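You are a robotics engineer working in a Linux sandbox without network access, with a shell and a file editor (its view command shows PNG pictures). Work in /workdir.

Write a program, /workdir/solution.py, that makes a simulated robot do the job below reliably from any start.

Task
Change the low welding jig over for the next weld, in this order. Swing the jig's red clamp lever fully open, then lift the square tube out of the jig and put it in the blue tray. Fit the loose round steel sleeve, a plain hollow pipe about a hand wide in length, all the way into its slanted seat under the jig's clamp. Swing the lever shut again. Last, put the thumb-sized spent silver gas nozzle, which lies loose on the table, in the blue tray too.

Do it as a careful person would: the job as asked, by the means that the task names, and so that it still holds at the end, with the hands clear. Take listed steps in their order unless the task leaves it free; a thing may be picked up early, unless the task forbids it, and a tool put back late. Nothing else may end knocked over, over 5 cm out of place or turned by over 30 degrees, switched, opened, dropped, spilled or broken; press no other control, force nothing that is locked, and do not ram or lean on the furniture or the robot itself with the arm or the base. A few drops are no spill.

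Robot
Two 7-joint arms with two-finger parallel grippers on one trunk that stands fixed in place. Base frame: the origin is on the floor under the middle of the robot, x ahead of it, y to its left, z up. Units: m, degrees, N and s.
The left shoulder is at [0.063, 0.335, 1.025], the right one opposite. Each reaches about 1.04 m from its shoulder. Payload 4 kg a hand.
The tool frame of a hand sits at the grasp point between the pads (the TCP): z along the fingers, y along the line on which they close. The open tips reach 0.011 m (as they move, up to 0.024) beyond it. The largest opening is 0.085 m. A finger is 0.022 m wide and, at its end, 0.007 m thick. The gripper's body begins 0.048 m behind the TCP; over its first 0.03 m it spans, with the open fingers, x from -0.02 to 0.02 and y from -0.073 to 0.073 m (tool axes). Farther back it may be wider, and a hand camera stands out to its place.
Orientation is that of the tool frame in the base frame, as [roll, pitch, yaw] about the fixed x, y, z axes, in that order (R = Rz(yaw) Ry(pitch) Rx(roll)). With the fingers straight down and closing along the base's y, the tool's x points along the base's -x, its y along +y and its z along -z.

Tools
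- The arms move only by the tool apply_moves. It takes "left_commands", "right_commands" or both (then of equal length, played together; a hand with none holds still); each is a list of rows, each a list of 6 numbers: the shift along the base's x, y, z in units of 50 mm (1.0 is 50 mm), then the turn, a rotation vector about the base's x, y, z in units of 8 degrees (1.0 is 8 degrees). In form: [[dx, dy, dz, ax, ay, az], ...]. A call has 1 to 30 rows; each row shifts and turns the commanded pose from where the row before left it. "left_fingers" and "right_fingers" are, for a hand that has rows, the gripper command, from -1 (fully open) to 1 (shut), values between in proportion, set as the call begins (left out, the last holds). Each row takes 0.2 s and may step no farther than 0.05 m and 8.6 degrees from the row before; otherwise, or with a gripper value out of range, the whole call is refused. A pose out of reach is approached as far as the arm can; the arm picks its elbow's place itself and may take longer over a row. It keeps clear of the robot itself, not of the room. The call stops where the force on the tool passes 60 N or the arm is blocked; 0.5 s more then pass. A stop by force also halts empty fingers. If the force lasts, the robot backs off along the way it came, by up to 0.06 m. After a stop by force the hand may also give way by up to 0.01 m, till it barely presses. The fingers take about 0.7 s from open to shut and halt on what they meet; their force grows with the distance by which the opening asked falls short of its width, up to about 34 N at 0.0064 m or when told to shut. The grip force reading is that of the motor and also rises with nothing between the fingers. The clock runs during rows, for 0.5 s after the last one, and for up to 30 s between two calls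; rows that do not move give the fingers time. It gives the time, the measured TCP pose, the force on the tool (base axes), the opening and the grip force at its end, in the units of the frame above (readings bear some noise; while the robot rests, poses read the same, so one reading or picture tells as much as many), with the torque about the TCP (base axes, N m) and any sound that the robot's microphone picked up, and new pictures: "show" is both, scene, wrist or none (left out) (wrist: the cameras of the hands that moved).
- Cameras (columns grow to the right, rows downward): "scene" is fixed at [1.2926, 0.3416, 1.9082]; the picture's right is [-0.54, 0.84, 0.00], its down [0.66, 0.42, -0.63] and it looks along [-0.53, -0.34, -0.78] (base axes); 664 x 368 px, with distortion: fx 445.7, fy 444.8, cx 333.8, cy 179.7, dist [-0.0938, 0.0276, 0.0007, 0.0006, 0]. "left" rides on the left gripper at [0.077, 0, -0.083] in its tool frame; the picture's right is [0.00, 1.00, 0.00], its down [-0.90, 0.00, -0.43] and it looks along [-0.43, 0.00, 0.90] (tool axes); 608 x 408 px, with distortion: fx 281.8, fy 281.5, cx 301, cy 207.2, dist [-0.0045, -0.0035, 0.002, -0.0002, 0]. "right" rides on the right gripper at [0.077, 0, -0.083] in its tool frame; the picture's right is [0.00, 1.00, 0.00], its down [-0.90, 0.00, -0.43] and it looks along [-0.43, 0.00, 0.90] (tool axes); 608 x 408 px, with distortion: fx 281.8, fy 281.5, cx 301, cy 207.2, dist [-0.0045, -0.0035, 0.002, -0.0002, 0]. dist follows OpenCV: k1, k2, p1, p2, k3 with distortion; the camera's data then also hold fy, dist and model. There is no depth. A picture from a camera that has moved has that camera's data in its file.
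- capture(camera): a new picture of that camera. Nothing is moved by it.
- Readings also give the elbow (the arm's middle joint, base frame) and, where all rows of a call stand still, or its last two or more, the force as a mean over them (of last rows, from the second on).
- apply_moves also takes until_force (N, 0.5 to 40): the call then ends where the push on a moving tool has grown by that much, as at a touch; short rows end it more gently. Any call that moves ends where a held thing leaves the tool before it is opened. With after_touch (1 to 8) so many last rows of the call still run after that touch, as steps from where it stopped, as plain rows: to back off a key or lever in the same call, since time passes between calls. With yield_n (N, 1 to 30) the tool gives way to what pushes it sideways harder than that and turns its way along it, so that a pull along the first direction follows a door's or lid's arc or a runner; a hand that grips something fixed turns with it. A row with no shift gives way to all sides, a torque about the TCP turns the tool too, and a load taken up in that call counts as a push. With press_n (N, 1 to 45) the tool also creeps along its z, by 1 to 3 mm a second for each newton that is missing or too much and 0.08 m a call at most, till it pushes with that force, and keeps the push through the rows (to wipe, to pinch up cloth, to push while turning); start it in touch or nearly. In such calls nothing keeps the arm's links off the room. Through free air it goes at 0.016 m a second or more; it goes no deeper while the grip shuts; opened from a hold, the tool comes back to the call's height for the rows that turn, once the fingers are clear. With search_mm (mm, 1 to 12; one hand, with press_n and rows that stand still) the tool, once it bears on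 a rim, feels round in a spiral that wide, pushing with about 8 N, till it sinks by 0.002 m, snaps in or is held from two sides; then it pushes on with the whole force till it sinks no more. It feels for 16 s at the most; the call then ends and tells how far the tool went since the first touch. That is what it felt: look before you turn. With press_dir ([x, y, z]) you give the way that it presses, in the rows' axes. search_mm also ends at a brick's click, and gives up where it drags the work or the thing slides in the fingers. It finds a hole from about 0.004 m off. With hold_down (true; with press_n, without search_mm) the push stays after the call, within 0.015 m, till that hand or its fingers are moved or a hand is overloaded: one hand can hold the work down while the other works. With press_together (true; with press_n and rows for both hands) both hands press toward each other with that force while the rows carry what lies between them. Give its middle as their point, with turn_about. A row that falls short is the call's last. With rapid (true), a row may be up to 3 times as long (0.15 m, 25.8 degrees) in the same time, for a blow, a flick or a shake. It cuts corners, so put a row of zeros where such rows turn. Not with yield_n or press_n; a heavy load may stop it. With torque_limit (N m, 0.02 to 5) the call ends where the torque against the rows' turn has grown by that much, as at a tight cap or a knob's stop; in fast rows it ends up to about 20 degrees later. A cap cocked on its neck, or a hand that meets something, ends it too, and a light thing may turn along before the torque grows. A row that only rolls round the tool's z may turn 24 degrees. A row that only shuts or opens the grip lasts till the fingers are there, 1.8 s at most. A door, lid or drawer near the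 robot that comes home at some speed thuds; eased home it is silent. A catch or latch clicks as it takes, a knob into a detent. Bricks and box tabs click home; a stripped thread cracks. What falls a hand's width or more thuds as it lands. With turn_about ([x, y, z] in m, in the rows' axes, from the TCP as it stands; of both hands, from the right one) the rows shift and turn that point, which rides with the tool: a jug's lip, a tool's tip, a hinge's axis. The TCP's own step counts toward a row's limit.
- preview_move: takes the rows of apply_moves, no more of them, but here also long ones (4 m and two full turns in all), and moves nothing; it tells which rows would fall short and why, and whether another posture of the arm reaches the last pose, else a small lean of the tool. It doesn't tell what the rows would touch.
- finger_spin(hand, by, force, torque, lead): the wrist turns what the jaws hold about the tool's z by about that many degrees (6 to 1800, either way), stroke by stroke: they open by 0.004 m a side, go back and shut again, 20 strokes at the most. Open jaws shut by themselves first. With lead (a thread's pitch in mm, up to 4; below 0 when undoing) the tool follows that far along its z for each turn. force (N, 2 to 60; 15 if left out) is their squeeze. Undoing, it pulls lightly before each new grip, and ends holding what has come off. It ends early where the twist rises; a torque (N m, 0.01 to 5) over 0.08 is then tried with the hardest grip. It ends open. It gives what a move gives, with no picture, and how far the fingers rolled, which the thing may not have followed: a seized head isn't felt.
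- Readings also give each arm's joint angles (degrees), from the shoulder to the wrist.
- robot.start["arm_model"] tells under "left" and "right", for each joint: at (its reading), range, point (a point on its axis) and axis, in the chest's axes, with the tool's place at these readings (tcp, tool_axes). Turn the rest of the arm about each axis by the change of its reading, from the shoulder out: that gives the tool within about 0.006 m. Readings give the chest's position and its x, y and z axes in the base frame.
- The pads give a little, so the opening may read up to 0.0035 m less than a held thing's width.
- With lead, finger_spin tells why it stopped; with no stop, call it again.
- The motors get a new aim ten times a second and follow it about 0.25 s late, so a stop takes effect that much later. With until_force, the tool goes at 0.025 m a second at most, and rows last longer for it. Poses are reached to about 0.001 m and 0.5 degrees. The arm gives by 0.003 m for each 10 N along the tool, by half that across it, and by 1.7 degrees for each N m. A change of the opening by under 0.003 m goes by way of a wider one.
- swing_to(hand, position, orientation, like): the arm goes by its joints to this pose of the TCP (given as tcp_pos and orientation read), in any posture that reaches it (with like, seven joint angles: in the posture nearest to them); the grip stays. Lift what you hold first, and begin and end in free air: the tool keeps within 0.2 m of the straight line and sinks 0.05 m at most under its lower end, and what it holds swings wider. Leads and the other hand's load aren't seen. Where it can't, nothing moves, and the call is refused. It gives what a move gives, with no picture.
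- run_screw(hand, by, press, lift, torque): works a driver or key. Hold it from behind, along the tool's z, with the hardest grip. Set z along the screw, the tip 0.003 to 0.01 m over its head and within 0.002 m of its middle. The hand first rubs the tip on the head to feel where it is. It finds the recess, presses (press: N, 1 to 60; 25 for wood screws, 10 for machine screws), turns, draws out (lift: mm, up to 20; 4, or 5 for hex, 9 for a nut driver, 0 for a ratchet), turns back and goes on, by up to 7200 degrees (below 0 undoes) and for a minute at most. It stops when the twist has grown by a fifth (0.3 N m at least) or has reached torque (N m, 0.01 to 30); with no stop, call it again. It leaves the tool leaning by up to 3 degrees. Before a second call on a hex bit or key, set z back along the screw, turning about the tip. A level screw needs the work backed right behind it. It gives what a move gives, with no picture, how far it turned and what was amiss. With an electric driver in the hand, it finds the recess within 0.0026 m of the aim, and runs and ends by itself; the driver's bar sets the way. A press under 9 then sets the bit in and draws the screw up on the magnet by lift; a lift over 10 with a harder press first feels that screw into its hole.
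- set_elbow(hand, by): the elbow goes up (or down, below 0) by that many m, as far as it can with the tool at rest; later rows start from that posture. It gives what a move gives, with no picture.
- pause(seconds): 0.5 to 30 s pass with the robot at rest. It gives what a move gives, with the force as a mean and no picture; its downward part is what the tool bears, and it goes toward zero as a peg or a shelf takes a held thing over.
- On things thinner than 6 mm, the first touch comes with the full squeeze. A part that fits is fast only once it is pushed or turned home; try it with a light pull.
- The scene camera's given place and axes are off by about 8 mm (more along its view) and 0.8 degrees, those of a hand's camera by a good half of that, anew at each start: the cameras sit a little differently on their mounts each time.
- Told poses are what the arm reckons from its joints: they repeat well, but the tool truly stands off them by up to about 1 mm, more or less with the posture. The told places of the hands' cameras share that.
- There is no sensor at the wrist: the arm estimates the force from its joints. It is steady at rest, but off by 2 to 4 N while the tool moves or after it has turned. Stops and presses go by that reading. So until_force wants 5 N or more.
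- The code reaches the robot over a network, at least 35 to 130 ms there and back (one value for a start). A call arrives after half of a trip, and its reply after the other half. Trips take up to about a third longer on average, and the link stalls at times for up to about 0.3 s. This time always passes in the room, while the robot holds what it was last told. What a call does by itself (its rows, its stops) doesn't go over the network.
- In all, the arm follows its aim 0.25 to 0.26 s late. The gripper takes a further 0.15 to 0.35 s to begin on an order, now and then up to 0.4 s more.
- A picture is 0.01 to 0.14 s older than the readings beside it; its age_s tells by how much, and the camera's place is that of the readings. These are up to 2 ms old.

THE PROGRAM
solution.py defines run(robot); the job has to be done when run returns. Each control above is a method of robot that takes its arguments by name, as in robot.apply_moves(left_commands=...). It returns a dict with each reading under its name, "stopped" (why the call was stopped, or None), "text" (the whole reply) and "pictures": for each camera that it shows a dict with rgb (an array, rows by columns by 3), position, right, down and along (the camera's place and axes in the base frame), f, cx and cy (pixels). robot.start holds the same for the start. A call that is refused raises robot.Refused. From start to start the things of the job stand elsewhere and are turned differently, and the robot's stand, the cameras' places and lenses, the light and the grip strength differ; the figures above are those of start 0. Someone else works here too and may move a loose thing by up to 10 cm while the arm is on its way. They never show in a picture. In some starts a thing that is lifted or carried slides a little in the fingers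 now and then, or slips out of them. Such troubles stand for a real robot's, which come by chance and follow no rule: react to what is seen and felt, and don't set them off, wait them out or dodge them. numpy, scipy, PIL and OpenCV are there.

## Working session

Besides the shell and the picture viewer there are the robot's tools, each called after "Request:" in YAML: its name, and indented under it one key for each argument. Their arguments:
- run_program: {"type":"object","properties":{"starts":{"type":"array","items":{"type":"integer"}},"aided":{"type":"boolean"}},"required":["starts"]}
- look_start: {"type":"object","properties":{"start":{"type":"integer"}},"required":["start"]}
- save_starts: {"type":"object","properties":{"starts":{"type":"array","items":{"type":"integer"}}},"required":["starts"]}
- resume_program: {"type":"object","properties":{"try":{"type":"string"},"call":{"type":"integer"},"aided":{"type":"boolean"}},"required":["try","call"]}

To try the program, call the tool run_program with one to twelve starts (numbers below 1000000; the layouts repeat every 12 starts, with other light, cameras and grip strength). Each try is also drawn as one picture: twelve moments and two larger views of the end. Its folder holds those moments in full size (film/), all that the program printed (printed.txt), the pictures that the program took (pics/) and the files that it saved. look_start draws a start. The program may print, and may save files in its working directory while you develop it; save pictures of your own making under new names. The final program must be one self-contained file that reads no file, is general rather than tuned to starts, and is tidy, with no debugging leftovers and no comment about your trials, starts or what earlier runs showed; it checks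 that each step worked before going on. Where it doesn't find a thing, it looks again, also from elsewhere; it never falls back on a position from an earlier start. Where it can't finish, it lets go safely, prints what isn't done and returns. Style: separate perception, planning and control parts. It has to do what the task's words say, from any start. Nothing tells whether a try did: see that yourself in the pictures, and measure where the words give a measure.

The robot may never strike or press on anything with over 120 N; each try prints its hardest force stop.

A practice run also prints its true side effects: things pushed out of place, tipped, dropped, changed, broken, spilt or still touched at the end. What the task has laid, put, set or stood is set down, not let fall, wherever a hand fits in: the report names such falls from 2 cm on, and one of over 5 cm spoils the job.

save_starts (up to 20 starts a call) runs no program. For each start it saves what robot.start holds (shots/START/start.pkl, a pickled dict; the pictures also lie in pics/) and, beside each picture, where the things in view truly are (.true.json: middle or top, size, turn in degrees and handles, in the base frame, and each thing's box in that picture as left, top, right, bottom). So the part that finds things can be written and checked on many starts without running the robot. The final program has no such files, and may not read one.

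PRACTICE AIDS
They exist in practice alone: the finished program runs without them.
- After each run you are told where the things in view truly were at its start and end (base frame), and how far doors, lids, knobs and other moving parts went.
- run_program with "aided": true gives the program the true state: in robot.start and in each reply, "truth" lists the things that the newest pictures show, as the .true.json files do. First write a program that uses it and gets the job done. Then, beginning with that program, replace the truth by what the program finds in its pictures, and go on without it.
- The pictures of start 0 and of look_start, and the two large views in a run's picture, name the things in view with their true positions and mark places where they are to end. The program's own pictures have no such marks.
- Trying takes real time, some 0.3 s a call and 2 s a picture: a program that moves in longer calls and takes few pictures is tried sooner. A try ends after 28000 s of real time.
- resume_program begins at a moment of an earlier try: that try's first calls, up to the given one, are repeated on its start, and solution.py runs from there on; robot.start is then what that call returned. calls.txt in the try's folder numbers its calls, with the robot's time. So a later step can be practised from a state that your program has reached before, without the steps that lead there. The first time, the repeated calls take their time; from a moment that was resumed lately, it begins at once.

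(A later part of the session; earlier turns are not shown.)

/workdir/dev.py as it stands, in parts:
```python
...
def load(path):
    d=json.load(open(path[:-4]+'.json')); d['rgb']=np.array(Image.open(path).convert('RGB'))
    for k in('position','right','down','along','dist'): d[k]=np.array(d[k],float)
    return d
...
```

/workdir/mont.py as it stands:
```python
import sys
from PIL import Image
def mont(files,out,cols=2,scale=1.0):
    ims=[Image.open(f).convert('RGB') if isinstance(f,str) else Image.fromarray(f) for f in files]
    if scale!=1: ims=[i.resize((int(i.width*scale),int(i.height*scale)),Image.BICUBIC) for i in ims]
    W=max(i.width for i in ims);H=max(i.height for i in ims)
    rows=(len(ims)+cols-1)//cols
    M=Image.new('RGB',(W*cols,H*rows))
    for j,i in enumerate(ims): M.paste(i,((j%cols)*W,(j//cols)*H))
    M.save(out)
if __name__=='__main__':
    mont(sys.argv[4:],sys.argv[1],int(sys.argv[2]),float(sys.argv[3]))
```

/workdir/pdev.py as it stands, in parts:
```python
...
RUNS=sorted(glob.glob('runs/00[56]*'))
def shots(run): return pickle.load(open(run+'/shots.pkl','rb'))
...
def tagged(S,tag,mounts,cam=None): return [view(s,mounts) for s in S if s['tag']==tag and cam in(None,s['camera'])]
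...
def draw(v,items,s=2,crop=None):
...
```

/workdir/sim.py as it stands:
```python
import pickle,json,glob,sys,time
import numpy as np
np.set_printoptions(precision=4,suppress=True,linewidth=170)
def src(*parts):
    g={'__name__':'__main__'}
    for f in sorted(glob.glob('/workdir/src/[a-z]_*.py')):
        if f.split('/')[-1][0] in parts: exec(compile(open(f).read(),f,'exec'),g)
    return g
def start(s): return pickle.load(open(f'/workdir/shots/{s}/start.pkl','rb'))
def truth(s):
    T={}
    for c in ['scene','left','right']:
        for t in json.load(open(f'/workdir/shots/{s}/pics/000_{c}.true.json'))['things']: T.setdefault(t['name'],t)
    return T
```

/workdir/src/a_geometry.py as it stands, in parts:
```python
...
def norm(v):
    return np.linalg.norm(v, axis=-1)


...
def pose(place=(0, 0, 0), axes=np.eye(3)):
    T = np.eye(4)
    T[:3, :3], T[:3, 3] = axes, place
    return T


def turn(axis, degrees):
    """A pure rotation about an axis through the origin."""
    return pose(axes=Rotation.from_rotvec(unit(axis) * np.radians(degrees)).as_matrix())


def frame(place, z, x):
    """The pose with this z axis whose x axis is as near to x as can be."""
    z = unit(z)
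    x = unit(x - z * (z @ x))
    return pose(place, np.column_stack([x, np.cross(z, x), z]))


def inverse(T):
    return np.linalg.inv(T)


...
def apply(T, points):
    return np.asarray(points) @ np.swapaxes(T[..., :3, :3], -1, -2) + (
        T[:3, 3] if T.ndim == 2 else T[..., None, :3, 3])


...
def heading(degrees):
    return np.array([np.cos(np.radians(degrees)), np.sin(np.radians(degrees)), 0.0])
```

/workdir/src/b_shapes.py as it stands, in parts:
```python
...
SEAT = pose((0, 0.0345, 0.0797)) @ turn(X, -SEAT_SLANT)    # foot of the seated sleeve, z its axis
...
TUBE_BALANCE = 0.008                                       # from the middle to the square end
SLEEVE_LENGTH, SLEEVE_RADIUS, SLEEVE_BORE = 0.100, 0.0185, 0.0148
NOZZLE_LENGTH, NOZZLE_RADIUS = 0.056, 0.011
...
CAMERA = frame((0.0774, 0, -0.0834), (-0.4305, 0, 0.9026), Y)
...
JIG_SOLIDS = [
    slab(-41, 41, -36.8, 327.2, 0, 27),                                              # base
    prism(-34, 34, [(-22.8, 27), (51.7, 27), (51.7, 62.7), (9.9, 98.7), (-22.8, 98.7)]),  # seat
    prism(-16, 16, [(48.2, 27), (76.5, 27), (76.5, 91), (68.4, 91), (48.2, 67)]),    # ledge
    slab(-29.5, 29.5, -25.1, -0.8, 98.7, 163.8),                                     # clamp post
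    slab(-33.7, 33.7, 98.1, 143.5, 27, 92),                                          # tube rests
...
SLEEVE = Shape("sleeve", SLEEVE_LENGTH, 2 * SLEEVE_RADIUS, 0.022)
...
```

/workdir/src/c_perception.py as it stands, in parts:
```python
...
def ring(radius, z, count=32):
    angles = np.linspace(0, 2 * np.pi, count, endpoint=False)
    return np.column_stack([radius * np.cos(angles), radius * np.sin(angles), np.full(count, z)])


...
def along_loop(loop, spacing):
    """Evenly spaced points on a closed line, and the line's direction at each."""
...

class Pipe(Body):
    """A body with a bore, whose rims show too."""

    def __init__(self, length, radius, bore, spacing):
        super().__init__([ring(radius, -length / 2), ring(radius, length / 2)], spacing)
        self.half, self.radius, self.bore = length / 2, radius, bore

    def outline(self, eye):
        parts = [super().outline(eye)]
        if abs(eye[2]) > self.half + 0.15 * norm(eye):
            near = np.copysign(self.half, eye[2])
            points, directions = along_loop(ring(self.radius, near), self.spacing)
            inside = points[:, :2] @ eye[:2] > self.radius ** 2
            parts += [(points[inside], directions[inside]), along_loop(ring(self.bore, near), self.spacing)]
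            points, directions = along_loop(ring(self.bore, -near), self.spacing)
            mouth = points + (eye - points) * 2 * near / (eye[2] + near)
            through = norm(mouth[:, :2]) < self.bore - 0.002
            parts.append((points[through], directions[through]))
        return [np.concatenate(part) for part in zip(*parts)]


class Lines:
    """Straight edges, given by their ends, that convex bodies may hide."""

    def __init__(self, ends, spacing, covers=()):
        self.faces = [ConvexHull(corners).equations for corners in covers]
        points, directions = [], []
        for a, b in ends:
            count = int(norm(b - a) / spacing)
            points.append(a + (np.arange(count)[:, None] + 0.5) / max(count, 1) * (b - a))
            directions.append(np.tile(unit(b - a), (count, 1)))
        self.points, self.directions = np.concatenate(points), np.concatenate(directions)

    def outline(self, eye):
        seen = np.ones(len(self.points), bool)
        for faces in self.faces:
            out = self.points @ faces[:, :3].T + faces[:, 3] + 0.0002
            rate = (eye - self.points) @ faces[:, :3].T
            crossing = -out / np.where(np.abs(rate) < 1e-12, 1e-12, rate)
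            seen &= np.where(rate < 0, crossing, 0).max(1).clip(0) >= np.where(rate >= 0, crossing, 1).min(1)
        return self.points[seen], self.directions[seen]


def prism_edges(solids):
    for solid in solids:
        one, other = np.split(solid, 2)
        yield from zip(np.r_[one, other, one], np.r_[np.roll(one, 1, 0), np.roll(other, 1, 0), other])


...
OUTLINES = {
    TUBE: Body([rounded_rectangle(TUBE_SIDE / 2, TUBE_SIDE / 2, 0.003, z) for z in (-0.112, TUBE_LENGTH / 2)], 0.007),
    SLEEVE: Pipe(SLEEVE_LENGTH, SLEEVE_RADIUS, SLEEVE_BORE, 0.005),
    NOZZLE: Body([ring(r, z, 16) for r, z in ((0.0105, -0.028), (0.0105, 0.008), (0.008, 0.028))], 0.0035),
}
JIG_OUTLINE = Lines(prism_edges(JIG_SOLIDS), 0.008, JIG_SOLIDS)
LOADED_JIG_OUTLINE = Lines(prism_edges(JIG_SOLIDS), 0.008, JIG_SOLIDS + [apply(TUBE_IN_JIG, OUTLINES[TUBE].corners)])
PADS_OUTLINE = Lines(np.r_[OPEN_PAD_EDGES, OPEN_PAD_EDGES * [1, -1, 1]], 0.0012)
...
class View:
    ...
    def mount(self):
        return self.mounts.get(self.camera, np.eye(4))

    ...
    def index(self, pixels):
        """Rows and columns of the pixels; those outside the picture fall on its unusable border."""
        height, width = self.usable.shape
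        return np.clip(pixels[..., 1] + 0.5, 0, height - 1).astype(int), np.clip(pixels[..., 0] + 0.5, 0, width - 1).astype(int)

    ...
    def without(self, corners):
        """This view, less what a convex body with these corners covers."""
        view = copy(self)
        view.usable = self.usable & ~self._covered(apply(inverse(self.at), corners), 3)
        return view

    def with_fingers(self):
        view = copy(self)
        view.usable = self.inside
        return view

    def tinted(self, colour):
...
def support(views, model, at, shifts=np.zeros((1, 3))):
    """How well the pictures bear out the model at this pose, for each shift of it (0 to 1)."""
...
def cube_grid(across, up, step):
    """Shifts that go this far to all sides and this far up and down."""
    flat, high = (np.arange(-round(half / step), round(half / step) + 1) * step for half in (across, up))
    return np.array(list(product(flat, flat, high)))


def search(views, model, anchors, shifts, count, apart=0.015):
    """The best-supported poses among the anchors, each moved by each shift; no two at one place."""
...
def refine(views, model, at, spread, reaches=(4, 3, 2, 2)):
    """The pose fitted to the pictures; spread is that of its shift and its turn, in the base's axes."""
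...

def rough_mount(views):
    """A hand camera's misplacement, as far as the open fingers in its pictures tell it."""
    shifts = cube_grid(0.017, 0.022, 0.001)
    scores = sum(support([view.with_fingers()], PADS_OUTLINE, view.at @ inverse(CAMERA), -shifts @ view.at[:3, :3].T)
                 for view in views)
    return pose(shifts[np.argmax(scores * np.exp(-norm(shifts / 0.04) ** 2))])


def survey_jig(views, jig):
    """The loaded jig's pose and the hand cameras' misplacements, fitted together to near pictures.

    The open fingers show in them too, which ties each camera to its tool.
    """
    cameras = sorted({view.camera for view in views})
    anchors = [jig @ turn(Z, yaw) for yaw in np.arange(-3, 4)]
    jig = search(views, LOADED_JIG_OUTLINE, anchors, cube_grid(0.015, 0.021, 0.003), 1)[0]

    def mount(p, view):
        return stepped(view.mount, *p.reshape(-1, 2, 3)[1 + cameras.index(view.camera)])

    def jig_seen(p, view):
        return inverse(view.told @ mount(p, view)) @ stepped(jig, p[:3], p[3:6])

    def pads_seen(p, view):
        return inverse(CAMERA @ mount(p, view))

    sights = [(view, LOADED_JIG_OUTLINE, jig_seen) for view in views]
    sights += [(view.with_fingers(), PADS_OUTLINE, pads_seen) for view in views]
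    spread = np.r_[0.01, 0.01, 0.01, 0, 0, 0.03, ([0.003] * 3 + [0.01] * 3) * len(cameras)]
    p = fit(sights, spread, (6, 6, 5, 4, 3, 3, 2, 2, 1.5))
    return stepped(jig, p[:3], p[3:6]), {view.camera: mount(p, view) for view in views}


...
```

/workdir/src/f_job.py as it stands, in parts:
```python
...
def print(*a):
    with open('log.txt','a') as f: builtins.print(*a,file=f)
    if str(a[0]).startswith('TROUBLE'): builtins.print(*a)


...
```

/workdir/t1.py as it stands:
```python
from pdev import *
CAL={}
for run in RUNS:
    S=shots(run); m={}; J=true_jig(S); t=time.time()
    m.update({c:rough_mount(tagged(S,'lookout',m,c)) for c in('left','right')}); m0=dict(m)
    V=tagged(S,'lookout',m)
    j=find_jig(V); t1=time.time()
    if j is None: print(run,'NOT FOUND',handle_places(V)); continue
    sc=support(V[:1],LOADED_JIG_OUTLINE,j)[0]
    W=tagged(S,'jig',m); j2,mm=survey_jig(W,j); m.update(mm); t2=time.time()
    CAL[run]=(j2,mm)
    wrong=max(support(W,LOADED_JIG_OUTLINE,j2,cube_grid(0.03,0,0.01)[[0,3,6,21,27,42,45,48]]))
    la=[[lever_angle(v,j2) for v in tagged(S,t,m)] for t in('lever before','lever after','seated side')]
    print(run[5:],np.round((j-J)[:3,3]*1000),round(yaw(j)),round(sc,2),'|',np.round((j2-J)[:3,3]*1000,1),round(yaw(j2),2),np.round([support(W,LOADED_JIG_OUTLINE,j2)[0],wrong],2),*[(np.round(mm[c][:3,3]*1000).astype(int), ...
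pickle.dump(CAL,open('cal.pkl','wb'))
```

```bash
cd /workdir; python3 - <<'E'
s=open('src/c_perception.py').read()
s=s.replace('''    def with_fingers(self):
        view = copy(self)
        view.usable = self.inside
        return view
''','''    def of_hand(self):
        """This view with the fingers in it, and with the tool's frame in place of the base's."""
        view = copy(self)
        view.told, view.usable = CAMERA, self.inside
        return view
''')
old=s[s.index("def rough_mount"):s.index("def survey_jig")]
new='''def rough_mount(view):
    """A hand camera's misplacement, as far as the open fingers in its picture tell it."""
    shifts = cube_grid(0.017, 0.022, 0.001)
    scores = support([view.of_hand()], PADS_OUTLINE, np.eye(4), -shifts @ CAMERA[:3, :3].T)
    return view.mount @ pose(shifts[np.argmax(scores * np.exp(-norm(shifts / 0.04) ** 2))])


'''
s=s.replace(old,new)
s=s.replace('''    def pads_seen(p, view):
        return inverse(CAMERA @ mount(p, view))
''','''    def pads_seen(p, view):
        return inverse(view.told @ mount(p, view))
''').replace("view.with_fingers(), PADS","view.of_hand(), PADS")
s+='''

def sleeve_in_hand(view, expected):
    """The support and the pose, in the tool's frame, of the gripped sleeve, which may have slid or turned."""
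    views, model = [view.of_hand()], HELD_SLEEVE_OUTLINE
    shifts = cube_grid(0.02, 0.02, 0.0008)
    anchors = [turn(Y, angle) @ expected for angle in np.arange(-24, 25, 1.5)]
    at = search(views, model, anchors, shifts[np.abs(shifts[:, 1]) < 0.001], 1)[0]
    at = refine(views, model, at, (0.002, 0.001, 0.002, 0.01, 0.04, 0.01), (5, 4, 3, 2))
    return support(views, model, at)[0], at
'''
s=s.replace("JIG_OUTLINE = Lines(prism_edges(JIG_SOLIDS), 0.008, JIG_SOLIDS)\n","HELD_SLEEVE_OUTLINE = Pipe(SLEEVE_LENGTH, SLEEVE_RADIUS, SLEEVE_BORE, 0.002)\nJIG_OUTLINE = Lines(prism_edges(JIG_SOLIDS), 0.008, JIG_SOLIDS)\n",1)
open('src/c_perception.py','w').write(s)
s=open('t1.py').read()
s=s.replace("rough_mount(tagged(S,'lookout',m,c))","rough_mount(tagged(S,'lookout',m,c)[0])")
open('t1.py','w').write(s)
E
cat > t7.py <<'E'
from pdev import *
CAL=pickle.load(open('cal.pkl','rb')); ims=[]
grip=pose(0.026*Z)@turn(Y,30)@frame(0*X,X,Z); exp=inverse(grip)
for run in RUNS:
    S=shots(run); j,m=CAL[run]; t=time.time(); out=[]
    H={};VV={}
    for tag in('lifted sleeve','front','over','floor','ledge'):
        v=VV[tag]=tagged(S,tag,m)[0]; sc,h=sleeve_in_hand(v,exp); H[tag]=h
        foot=apply(inverse(exp)@h,-0.05*Z)*1000+[0,0,50]
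        out.append(f"{sc:.2f} {np.round(foot,1)}")
    tool=lambda k:VV[k].told@inverse(CAMERA)
    W=[VV[k].without(apply(tool(k)@H[k],OUTLINES[SLEEVE].corners)) for k in('front','over')]
    j2=refine(W,JIG_OUTLINE,j,(0.001,0.001,0.001,0,0,0),(3,2,2))
    f=lambda J,k:np.round(apply(inverse(J@SEAT)@tool(k)@H[k],-0.05*Z)*1000,1)
    print(run[5:],*out[:3],out[4][:4],'| dj',np.round((j2-j)[:3,3]*1000,1),'floor',f(j,'floor'),'ledge',f(j,'ledge'),f(j2,'ledge'))
    if len(ims)<8: ims.append(draw(VV['over'].of_hand(),[(HELD_SLEEVE_OUTLINE,H['over'])],2)[380:816,400:820])
mont(ims,'viz/m.png',4)
E
python3 t7.py | sed -E 's/ +/ /g'
```

```text
005_start1 0.59 [-1.4 -0.4 0.6] 0.49 [-1.1 -0. 1.2] 0.41 [-1.3 0.1 0.4] 0.41 | dj [ 0.3 -0.4 0.1] floor [11.8 -2.7 1.4] ledge [17. -0.1 2.6] [16.7 0.3 2.8]
005_start2 0.67 [-0.7 -0.5 1.6] 0.31 [17.9 0. 1.8] 0.44 [-0.9 -0.5 1.6] 0.40 | dj [0. 0.4 0.8] floor [20. -2.7 2.5] ledge [19.9 -1.7 3.4] [19.9 -1.5 2.5]
005_start3 0.58 [-1.1 -0.1 4.8] 0.49 [-1.3 0.1 2.6] 0.39 [-1.3 0.3 4.2] 0.35 | dj [0.2 0.5 0.7] floor [41.1 -1.5 11.4] ledge [41.3 -1.2 11.9] [41.1 -1.1 11.1]
005_start5 0.58 [-1. -0.1 3.7] 0.49 [-1.4 -0.4 1.9] 0.56 [13.8 0.7 2.3] 0.35 | dj [0.2 0.4 0.6] floor [15.5 -3. 2.4] ledge [13.6 -1. 2.9] [13.5 -0.9 2.1]
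005_start6 0.57 [-3.2 -0.4 0.3] 0.59 [13.8 0.9 -0.6] 0.58 [13.5 0.1 -0.2] 0.27 | dj [ 0.3 -0.6 -0.2] floor [15.6 -2.6 1.1] ledge [10.9 -1. 0.6] [10.6 -0.6 1.1]
005_start7 0.66 [-0.9 -0.1 1.4] 0.52 [-1.7 -0.1 -0.4] 0.59 [12.5 0.3 -0.6] 0.53 | dj [ 0.4 -0.4 0.2] floor [14.2 -2. 1.5] ledge [ 9.7 -0.7 1.9] [ 9.3 -0.3 2. ]
006_start10 0.62 [-0.7 0.1 3.3] 0.52 [-1.4 0.1 2.9] 0.49 [-1. 0.1 3.4] 0.31 | dj [ 0. -0.2 1. ] floor [-0.2 -3. 2.7] ledge [16.1 -1.5 3.9] [16.1 -0.7 3.3]
006_start11 0.50 [-1.2 0.1 2.5] 0.58 [ 6.9 -0.3 -1.3] 0.57 [ 7. 0.4 -1.3] 0.57 | dj [-0. 0.1 0.8] floor [ 8.9 -3.2 2.1] ledge [ 7. -1.4 1.9] [ 7. -1. 1.2]
006_start12 0.60 [-1.7 -0.5 3.5] 0.53 [-2. -0.5 1.5] 0.45 [-2. -0.2 0.4] 0.46 | dj [-0.4 0.4 1. ] floor [17.7 -3.3 3.6] ledge [16.7 -0.4 3.3] [17.1 -0.1 2.3]
006_start13 0.60 [-2. -0.3 2.4] 0.51 [-2. -0.3 3.8] 0.45 [-2.1 -0.2 3.3] 0.41 | dj [ 0.3 -0.3 -0.1] floor [12.1 -1.7 0.3] ledge [13.7 0.2 0.7] [13.5 0.3 1. ]
006_start14 0.60 [-0.8 0.3 1.3] 0.50 [-1.1 0.3 1.4] 0.42 [-1. 0.4 2.2] 0.39 | dj [0.1 0. 0.1] floor [-0.8 -3.5 1.3] ledge [-2.3 -1. 3.2] [-2.4 -0.9 3.1]
006_start15 0.67 [-1.1 -0.6 2.3] 0.55 [-1.4 -0.6 3.1] 0.34 [13.6 0. 2.9] 0.45 | dj [0. 0.1 0.8] floor [16.6 -3.9 4.5] ledge [14.8 -0.6 3.2] [14.8 -0.1 2.6]
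006_start16 0.63 [-2. 0.1 2.1] 0.43 [-2. 0.4 3.3] 0.42 [-2.1 0.4 2.3] 0.40 | dj [ 0.2 -0.3 -0.3] floor [11.8 -4.1 0.2] ledge [13.3 0.1 0.6] [13.1 0.1 1.1]
006_start6 0.58 [-1.5 -0.4 0.6] 0.47 [0.9 0.7 1.4] 0.42 [16.1 1.3 2. ] 0.45 | dj [ 0.5 -0.4 -0.2] floor [14.9 -3.9 10.1] ledge [17.7 -0.5 10.4] [17.2 -0.4 10.8]
006_start8 0.62 [-2.3 -0. 3.1] 0.58 [11.4 0.5 0.4] 0.57 [11.4 0.5 0.5] 0.58 | dj [0.2 0.3 0.3] floor [10.1 -2.6 1.7] ledge [ 9.9 -0. 2. ] [ 9.7 -0.1 1.7]
006_start9 0.43 [ 3.5 -0.4 0.7] 0.57 [7.2 0.2 2.2] 0.33 [36.6 -0.6 11. ] 0.35 | dj [0.1 0.3 0.6] floor [37.8 -2.1 11.2] ledge [38.6 -1.4 11.8] [38.5 -1.2 11.2]
```

View /workdir/viz/m.png

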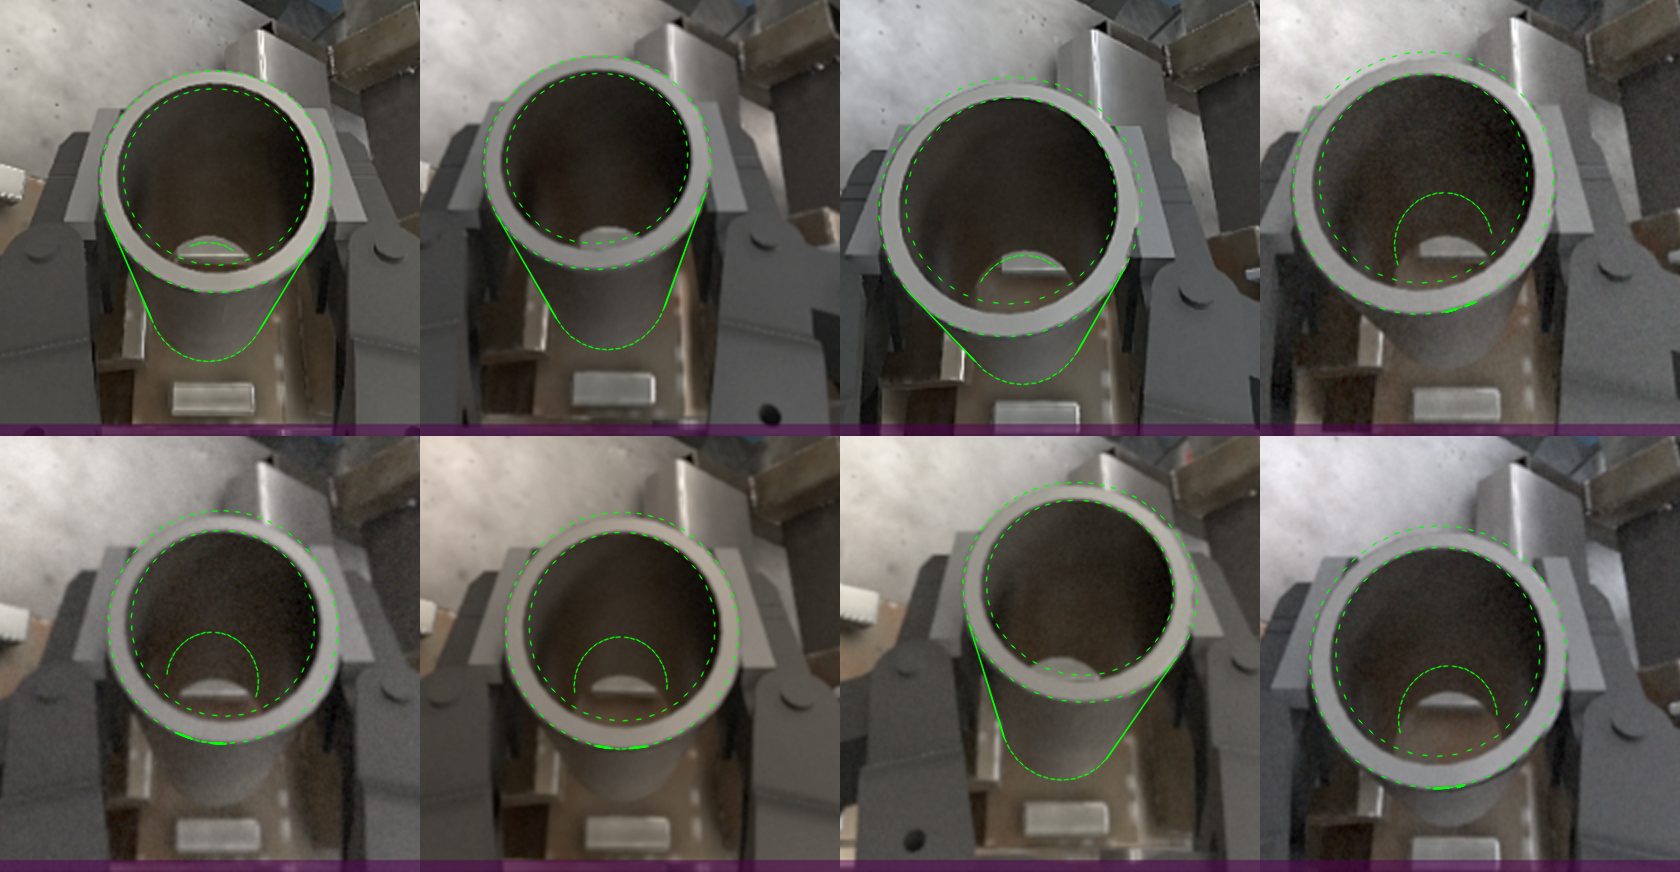

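```bash
cd /workdir; python3 - <<'E'
s=open('src/c_perception.py').read()
old=s[s.index("class Pipe(Body):"):s.index("class Lines:")]
new='''class SleeveOutline:
    """The sleeve's outline: the rims of the end that faces the eye, what shows behind them, or both."""

    def __init__(self, spacing, rims=True, rest=True):
        self.spacing, self.rims, self.rest = spacing, rims, rest
        self.outer, self.inner = (along_loop(ring(r, 0), spacing) for r in (SLEEVE_RADIUS, SLEEVE_BORE))

    def outline(self, eye):
        near = np.copysign(SLEEVE_LENGTH / 2, eye[2])
        facing = (abs(eye[2]) - SLEEVE_LENGTH / 2) / norm(eye)
        (outer, outer_way), (inner, inner_way) = self.outer, self.inner
        in_front = outer @ eye > SLEEVE_RADIUS ** 2

        def off_axis(points):
            """How far from the axis the lines of sight to the points pass the near end."""
            return norm((points + (eye - points) * (near - points[:, 2:]) / (eye[2] - points[:, 2:]))[:, :2])

        parts = []
        if self.rims:
            shown = in_front | (facing > 0.15)
            parts.append((outer[shown] + near * Z, outer_way[shown]))
            if facing > 0.15:
                parts.append((inner + near * Z, inner_way))
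        if self.rest:
            aside = np.degrees(np.arccos(min(1, SLEEVE_RADIUS / max(norm(eye[:2]), 1e-6))))
            count = int(SLEEVE_LENGTH * norm(eye[:2]) / norm(eye) / self.spacing) + 1
            sides = np.array([SLEEVE_RADIUS * heading(np.degrees(np.arctan2(eye[1], eye[0])) + side) + z * Z
                              for side in (-aside, aside) for z in np.linspace(-0.9, 0.9, count) * near])
            points = np.r_[sides, outer[in_front] - near * Z]
            ways = np.r_[np.tile(Z, (len(sides), 1)), outer_way[in_front]]
            shown = off_axis(points) > SLEEVE_RADIUS + 0.0012 if facing > 0.15 else slice(None)
            parts.append((points[shown], ways[shown]))
            if facing > 0.15:
                shown = off_axis(inner - near * Z) < SLEEVE_BORE - 0.0012
                parts.append((inner[shown] - near * Z, inner_way[shown]))
        return [np.concatenate(part) for part in zip(*parts)]


'''
s=s.replace(old,new).replace("SLEEVE: Pipe(SLEEVE_LENGTH, SLEEVE_RADIUS, SLEEVE_BORE, 0.005)","SLEEVE: SleeveOutline(0.005)")
s=s.replace("HELD_SLEEVE_OUTLINE = Pipe(SLEEVE_LENGTH, SLEEVE_RADIUS, SLEEVE_BORE, 0.002)\n","")
s=s[:s.index("def sleeve_in_hand")]+'''def sleeve_in_hand(view, expected):
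    """The pose, in the tool's frame, of the gripped sleeve, which may have slid or turned; or None."""
    views, top = [view.of_hand()], SLEEVE_LENGTH / 2 * Z
    rims, rest, whole = SleeveOutline(0.002, rest=False), SleeveOutline(0.002, rims=False), SleeveOutline(0.002)
    shifts = cube_grid(0.025, 0.025, 0.0006)
    at = search(views, rims, [expected], shifts[np.abs(shifts[:, 1]) < 0.0013], 1)[0]
    at = refine(views, rims, at, (0.002, 0.001, 0.002, 0, 0, 0), (4, 3, 2))
    if support(views, rims, at)[0] < 0.35:
        return None
    angles = np.arange(-20, 20.1, 0.4)
    tilted = [at @ pose(top) @ turn(at[1, :3], angle) @ pose(-top) for angle in angles]
    scores = np.array([support(views, rest, T)[0] for T in tilted])
    DBG.append(scores)
    at = tilted[np.argmax(scores * np.exp(-(angles / 25) ** 2))]
    return refine(views, whole, at, (0.001, 0.001, 0.001, 0.01, 0.01, 0.01), (2, 2))
DBG=[]
'''
open('src/c_perception.py','w').write(s)
s=open('src/b_shapes.py').read().replace("0.0185, 0.0148","0.0185, 0.0155")
open('src/b_shapes.py','w').write(s)
s=open('t7.py').read()
s=s.replace("sc,h=sleeve_in_hand(v,exp);","h=sleeve_in_hand(v,exp); d=DBG[-1]; k=d.argmax(); sc=d.max(); s2=d[abs(np.arange(len(d))-k)>5].max();").replace('{sc:.2f}','{sc:.2f}/{s2:.2f}')
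s=s.replace("OUTLINES[SLEEVE].corners","np.r_[ring(.0185,-.05),ring(.0185,.05)]").replace("HELD_SLEEVE_OUTLINE","SleeveOutline(0.002)")
open('t7.py','w').write(s)
E
python3 t7.py | sed -E 's/ +/ /g'
```

```text
005_start1 0.76/0.18 [-0.6 0.3 1. ] 0.42/0.09 [-0.9 0. 1.1] 0.39/0.22 [-0.5 0.5 1.1] 0.23 | dj [ 0.3 -0.4 0.1] floor [ 0.2 -2.9 1.8] ledge [14.1 -0.6 3.3] [13.9 -0.2 3.4]
005_start2 0.75/0.27 [-0.4 -0.3 1.5] 0.18/0.14 [-0.9 0.1 1.6] 0.29/0.16 [0.1 0.4 1.4] 0.19 | dj [0. 0.4 0.8] floor [ 0.3 -3.1 1.9] ledge [-3.2 -1.2 2.7] [-3.2 -1. 1.8]
005_start3 0.72/0.08 [-0.9 -0.1 2.4] 0.45/0.09 [-1.2 -0.1 2.4] 0.41/0.20 [-0.5 -0. 3.4] 0.41 | dj [0.3 0.5 0.7] floor [ 1.4 -1.5 1.5] ledge [ 1.4 -0.8 1.6] [ 1.1 -0.7 0.8]
005_start5 0.76/0.11 [-0.7 -0.1 1.6] 0.42/0.06 [-0.5 0.3 2. ] 0.36/0.21 [-0.9 -0.1 2.6] 0.30 | dj [0.2 0.4 0.6] floor [ 0.5 -2.5 2.4] ledge [-1.1 -1. 2.7] [-1.3 -1. 2. ]
005_start6 0.50/0.13 [-2.2 -0. -0. ] 0.34/0.08 [-2.4 0.1 -0. ] 0.29/0.25 [-2. 0.3 -0.1] 0.19 | dj [ 0.3 -0.6 -0.2] floor [-1.7 -2.7 0.8] ledge [-3. -0.5 1.3] [-3.3 -0.1 1.8]
005_start7 0.69/0.16 [-0. 0.5 1.3] 0.43/0.09 [-1.1 0.3 -0.6] 0.35/0.20 [-1.3 0.1 -0.4] 0.33 | dj [ 0.4 -0.4 0. ] floor [ 0.5 -2.2 1.2] ledge [-1. -0.6 1.5] [-1.4 -0.3 1.7]
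006_start10 0.76/0.23 [-0.6 0.1 1.4] 0.38/0.10 [-0.4 0.3 2. ] 0.41/0.21 [-1. 0. 2.1] 0.24 | dj [ 0. -0.2 1. ] floor [-0.1 -3.1 2.1] ledge [-0.5 -0.9 2.5] [-0.6 -0.1 1.9]
006_start11 0.57/0.06 [0.1 0.1 2.5] 0.34/0.09 [-2.3 0. -1.8] 0.38/0.18 [-1.2 0.1 -1.8] 0.36 | dj [-0. 0.1 0.8] floor [-0.5 -3. 1.8] ledge [-2.1 -0.8 2.2] [-2.1 -0.4 1.5]
006_start12 0.74/0.24 [-1.5 -0.2 1.3] 0.48/0.12 [-1.5 0.1 0.4] 0.36/0.21 [-1.2 0.5 0.2] 0.24 | dj [-0.4 0.4 1. ] floor [-0.8 -2.9 2.3] ledge [-1.8 -0.4 2.2] [-1.5 -0.1 1.2]
006_start13 0.76/0.15 [-1.2 0.4 2.5] 0.47/0.09 [-1.4 0.2 3.3] 0.38/0.19 [-2. -0.2 3.4] 0.24 | dj [ 0.3 -0.3 -0.1] floor [-0.5 -1.7 1. ] ledge [-1.5 -0.1 0.9] [-1.8 -0. 1.2]
006_start14 0.71/0.07 [-0.2 -0.1 1.7] 0.50/0.06 [-0.8 0.2 2.1] 0.43/0.22 [-0.3 -0.1 2. ] 0.43 | dj [0.1 0. 0.1] floor [-0.5 -3.9 2.3] ledge [-1.7 -1.6 2.5] [-1.8 -1.5 2.4]
006_start15 0.70/0.19 [-1. -0.4 1.9] 0.32/0.12 [-0.7 -0.1 2. ] 0.29/0.21 [-0.5 0.1 2. ] 0.21 | dj [0.1 0.1 0.8] floor [-0.3 -4.2 3.1] ledge [-2. -1.3 3.1] [-2.1 -0.9 2.5]
006_start16 0.72/0.12 [-1.9 0.1 1.9] 0.41/0.07 [-1.7 0.6 2.1] 0.39/0.18 [-2. 0.3 2.2] 0.29 | dj [ 0.2 -0.3 -0.3] floor [-1.1 -3.8 0.4] ledge [-1.4 -0.2 0.8] [-1.6 -0.3 1.2]
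006_start6 0.50/0.14 [-1.2 -0.4 0.3] 0.38/0.10 [-0.5 0.1 0.3] 0.27/0.26 [ 0.1 -0. 0.2] 0.23 | dj [ 0.5 -0.4 -0.2] floor [ 1.3 -3.7 8.6] ledge [-3.5 0.4 10.5] [-4. 0.6 10.9]
006_start8 0.75/0.12 [-1.5 0.6 1.3] 0.34/0.09 [-3.1 0.2 0.7] 0.33/0.20 [-3.1 0.2 0.8] 0.54 | dj [0.1 0.3 0.3] floor [-2.6 -3. 1.9] ledge [-2.7 -0.3 2.2] [-2.8 -0.3 1.8]
006_start9 0.58/0.14 [-2.3 0. 2. ] 0.34/0.06 [-2. 0.4 1.9] 0.32/0.21 [-1.3 -0.1 2.3] 0.45 | dj [0.1 0.3 0.6] floor [-1.3 -1.9 2.2] ledge [-1.2 -1.1 2.1] [-1.3 -0.9 1.5]
```

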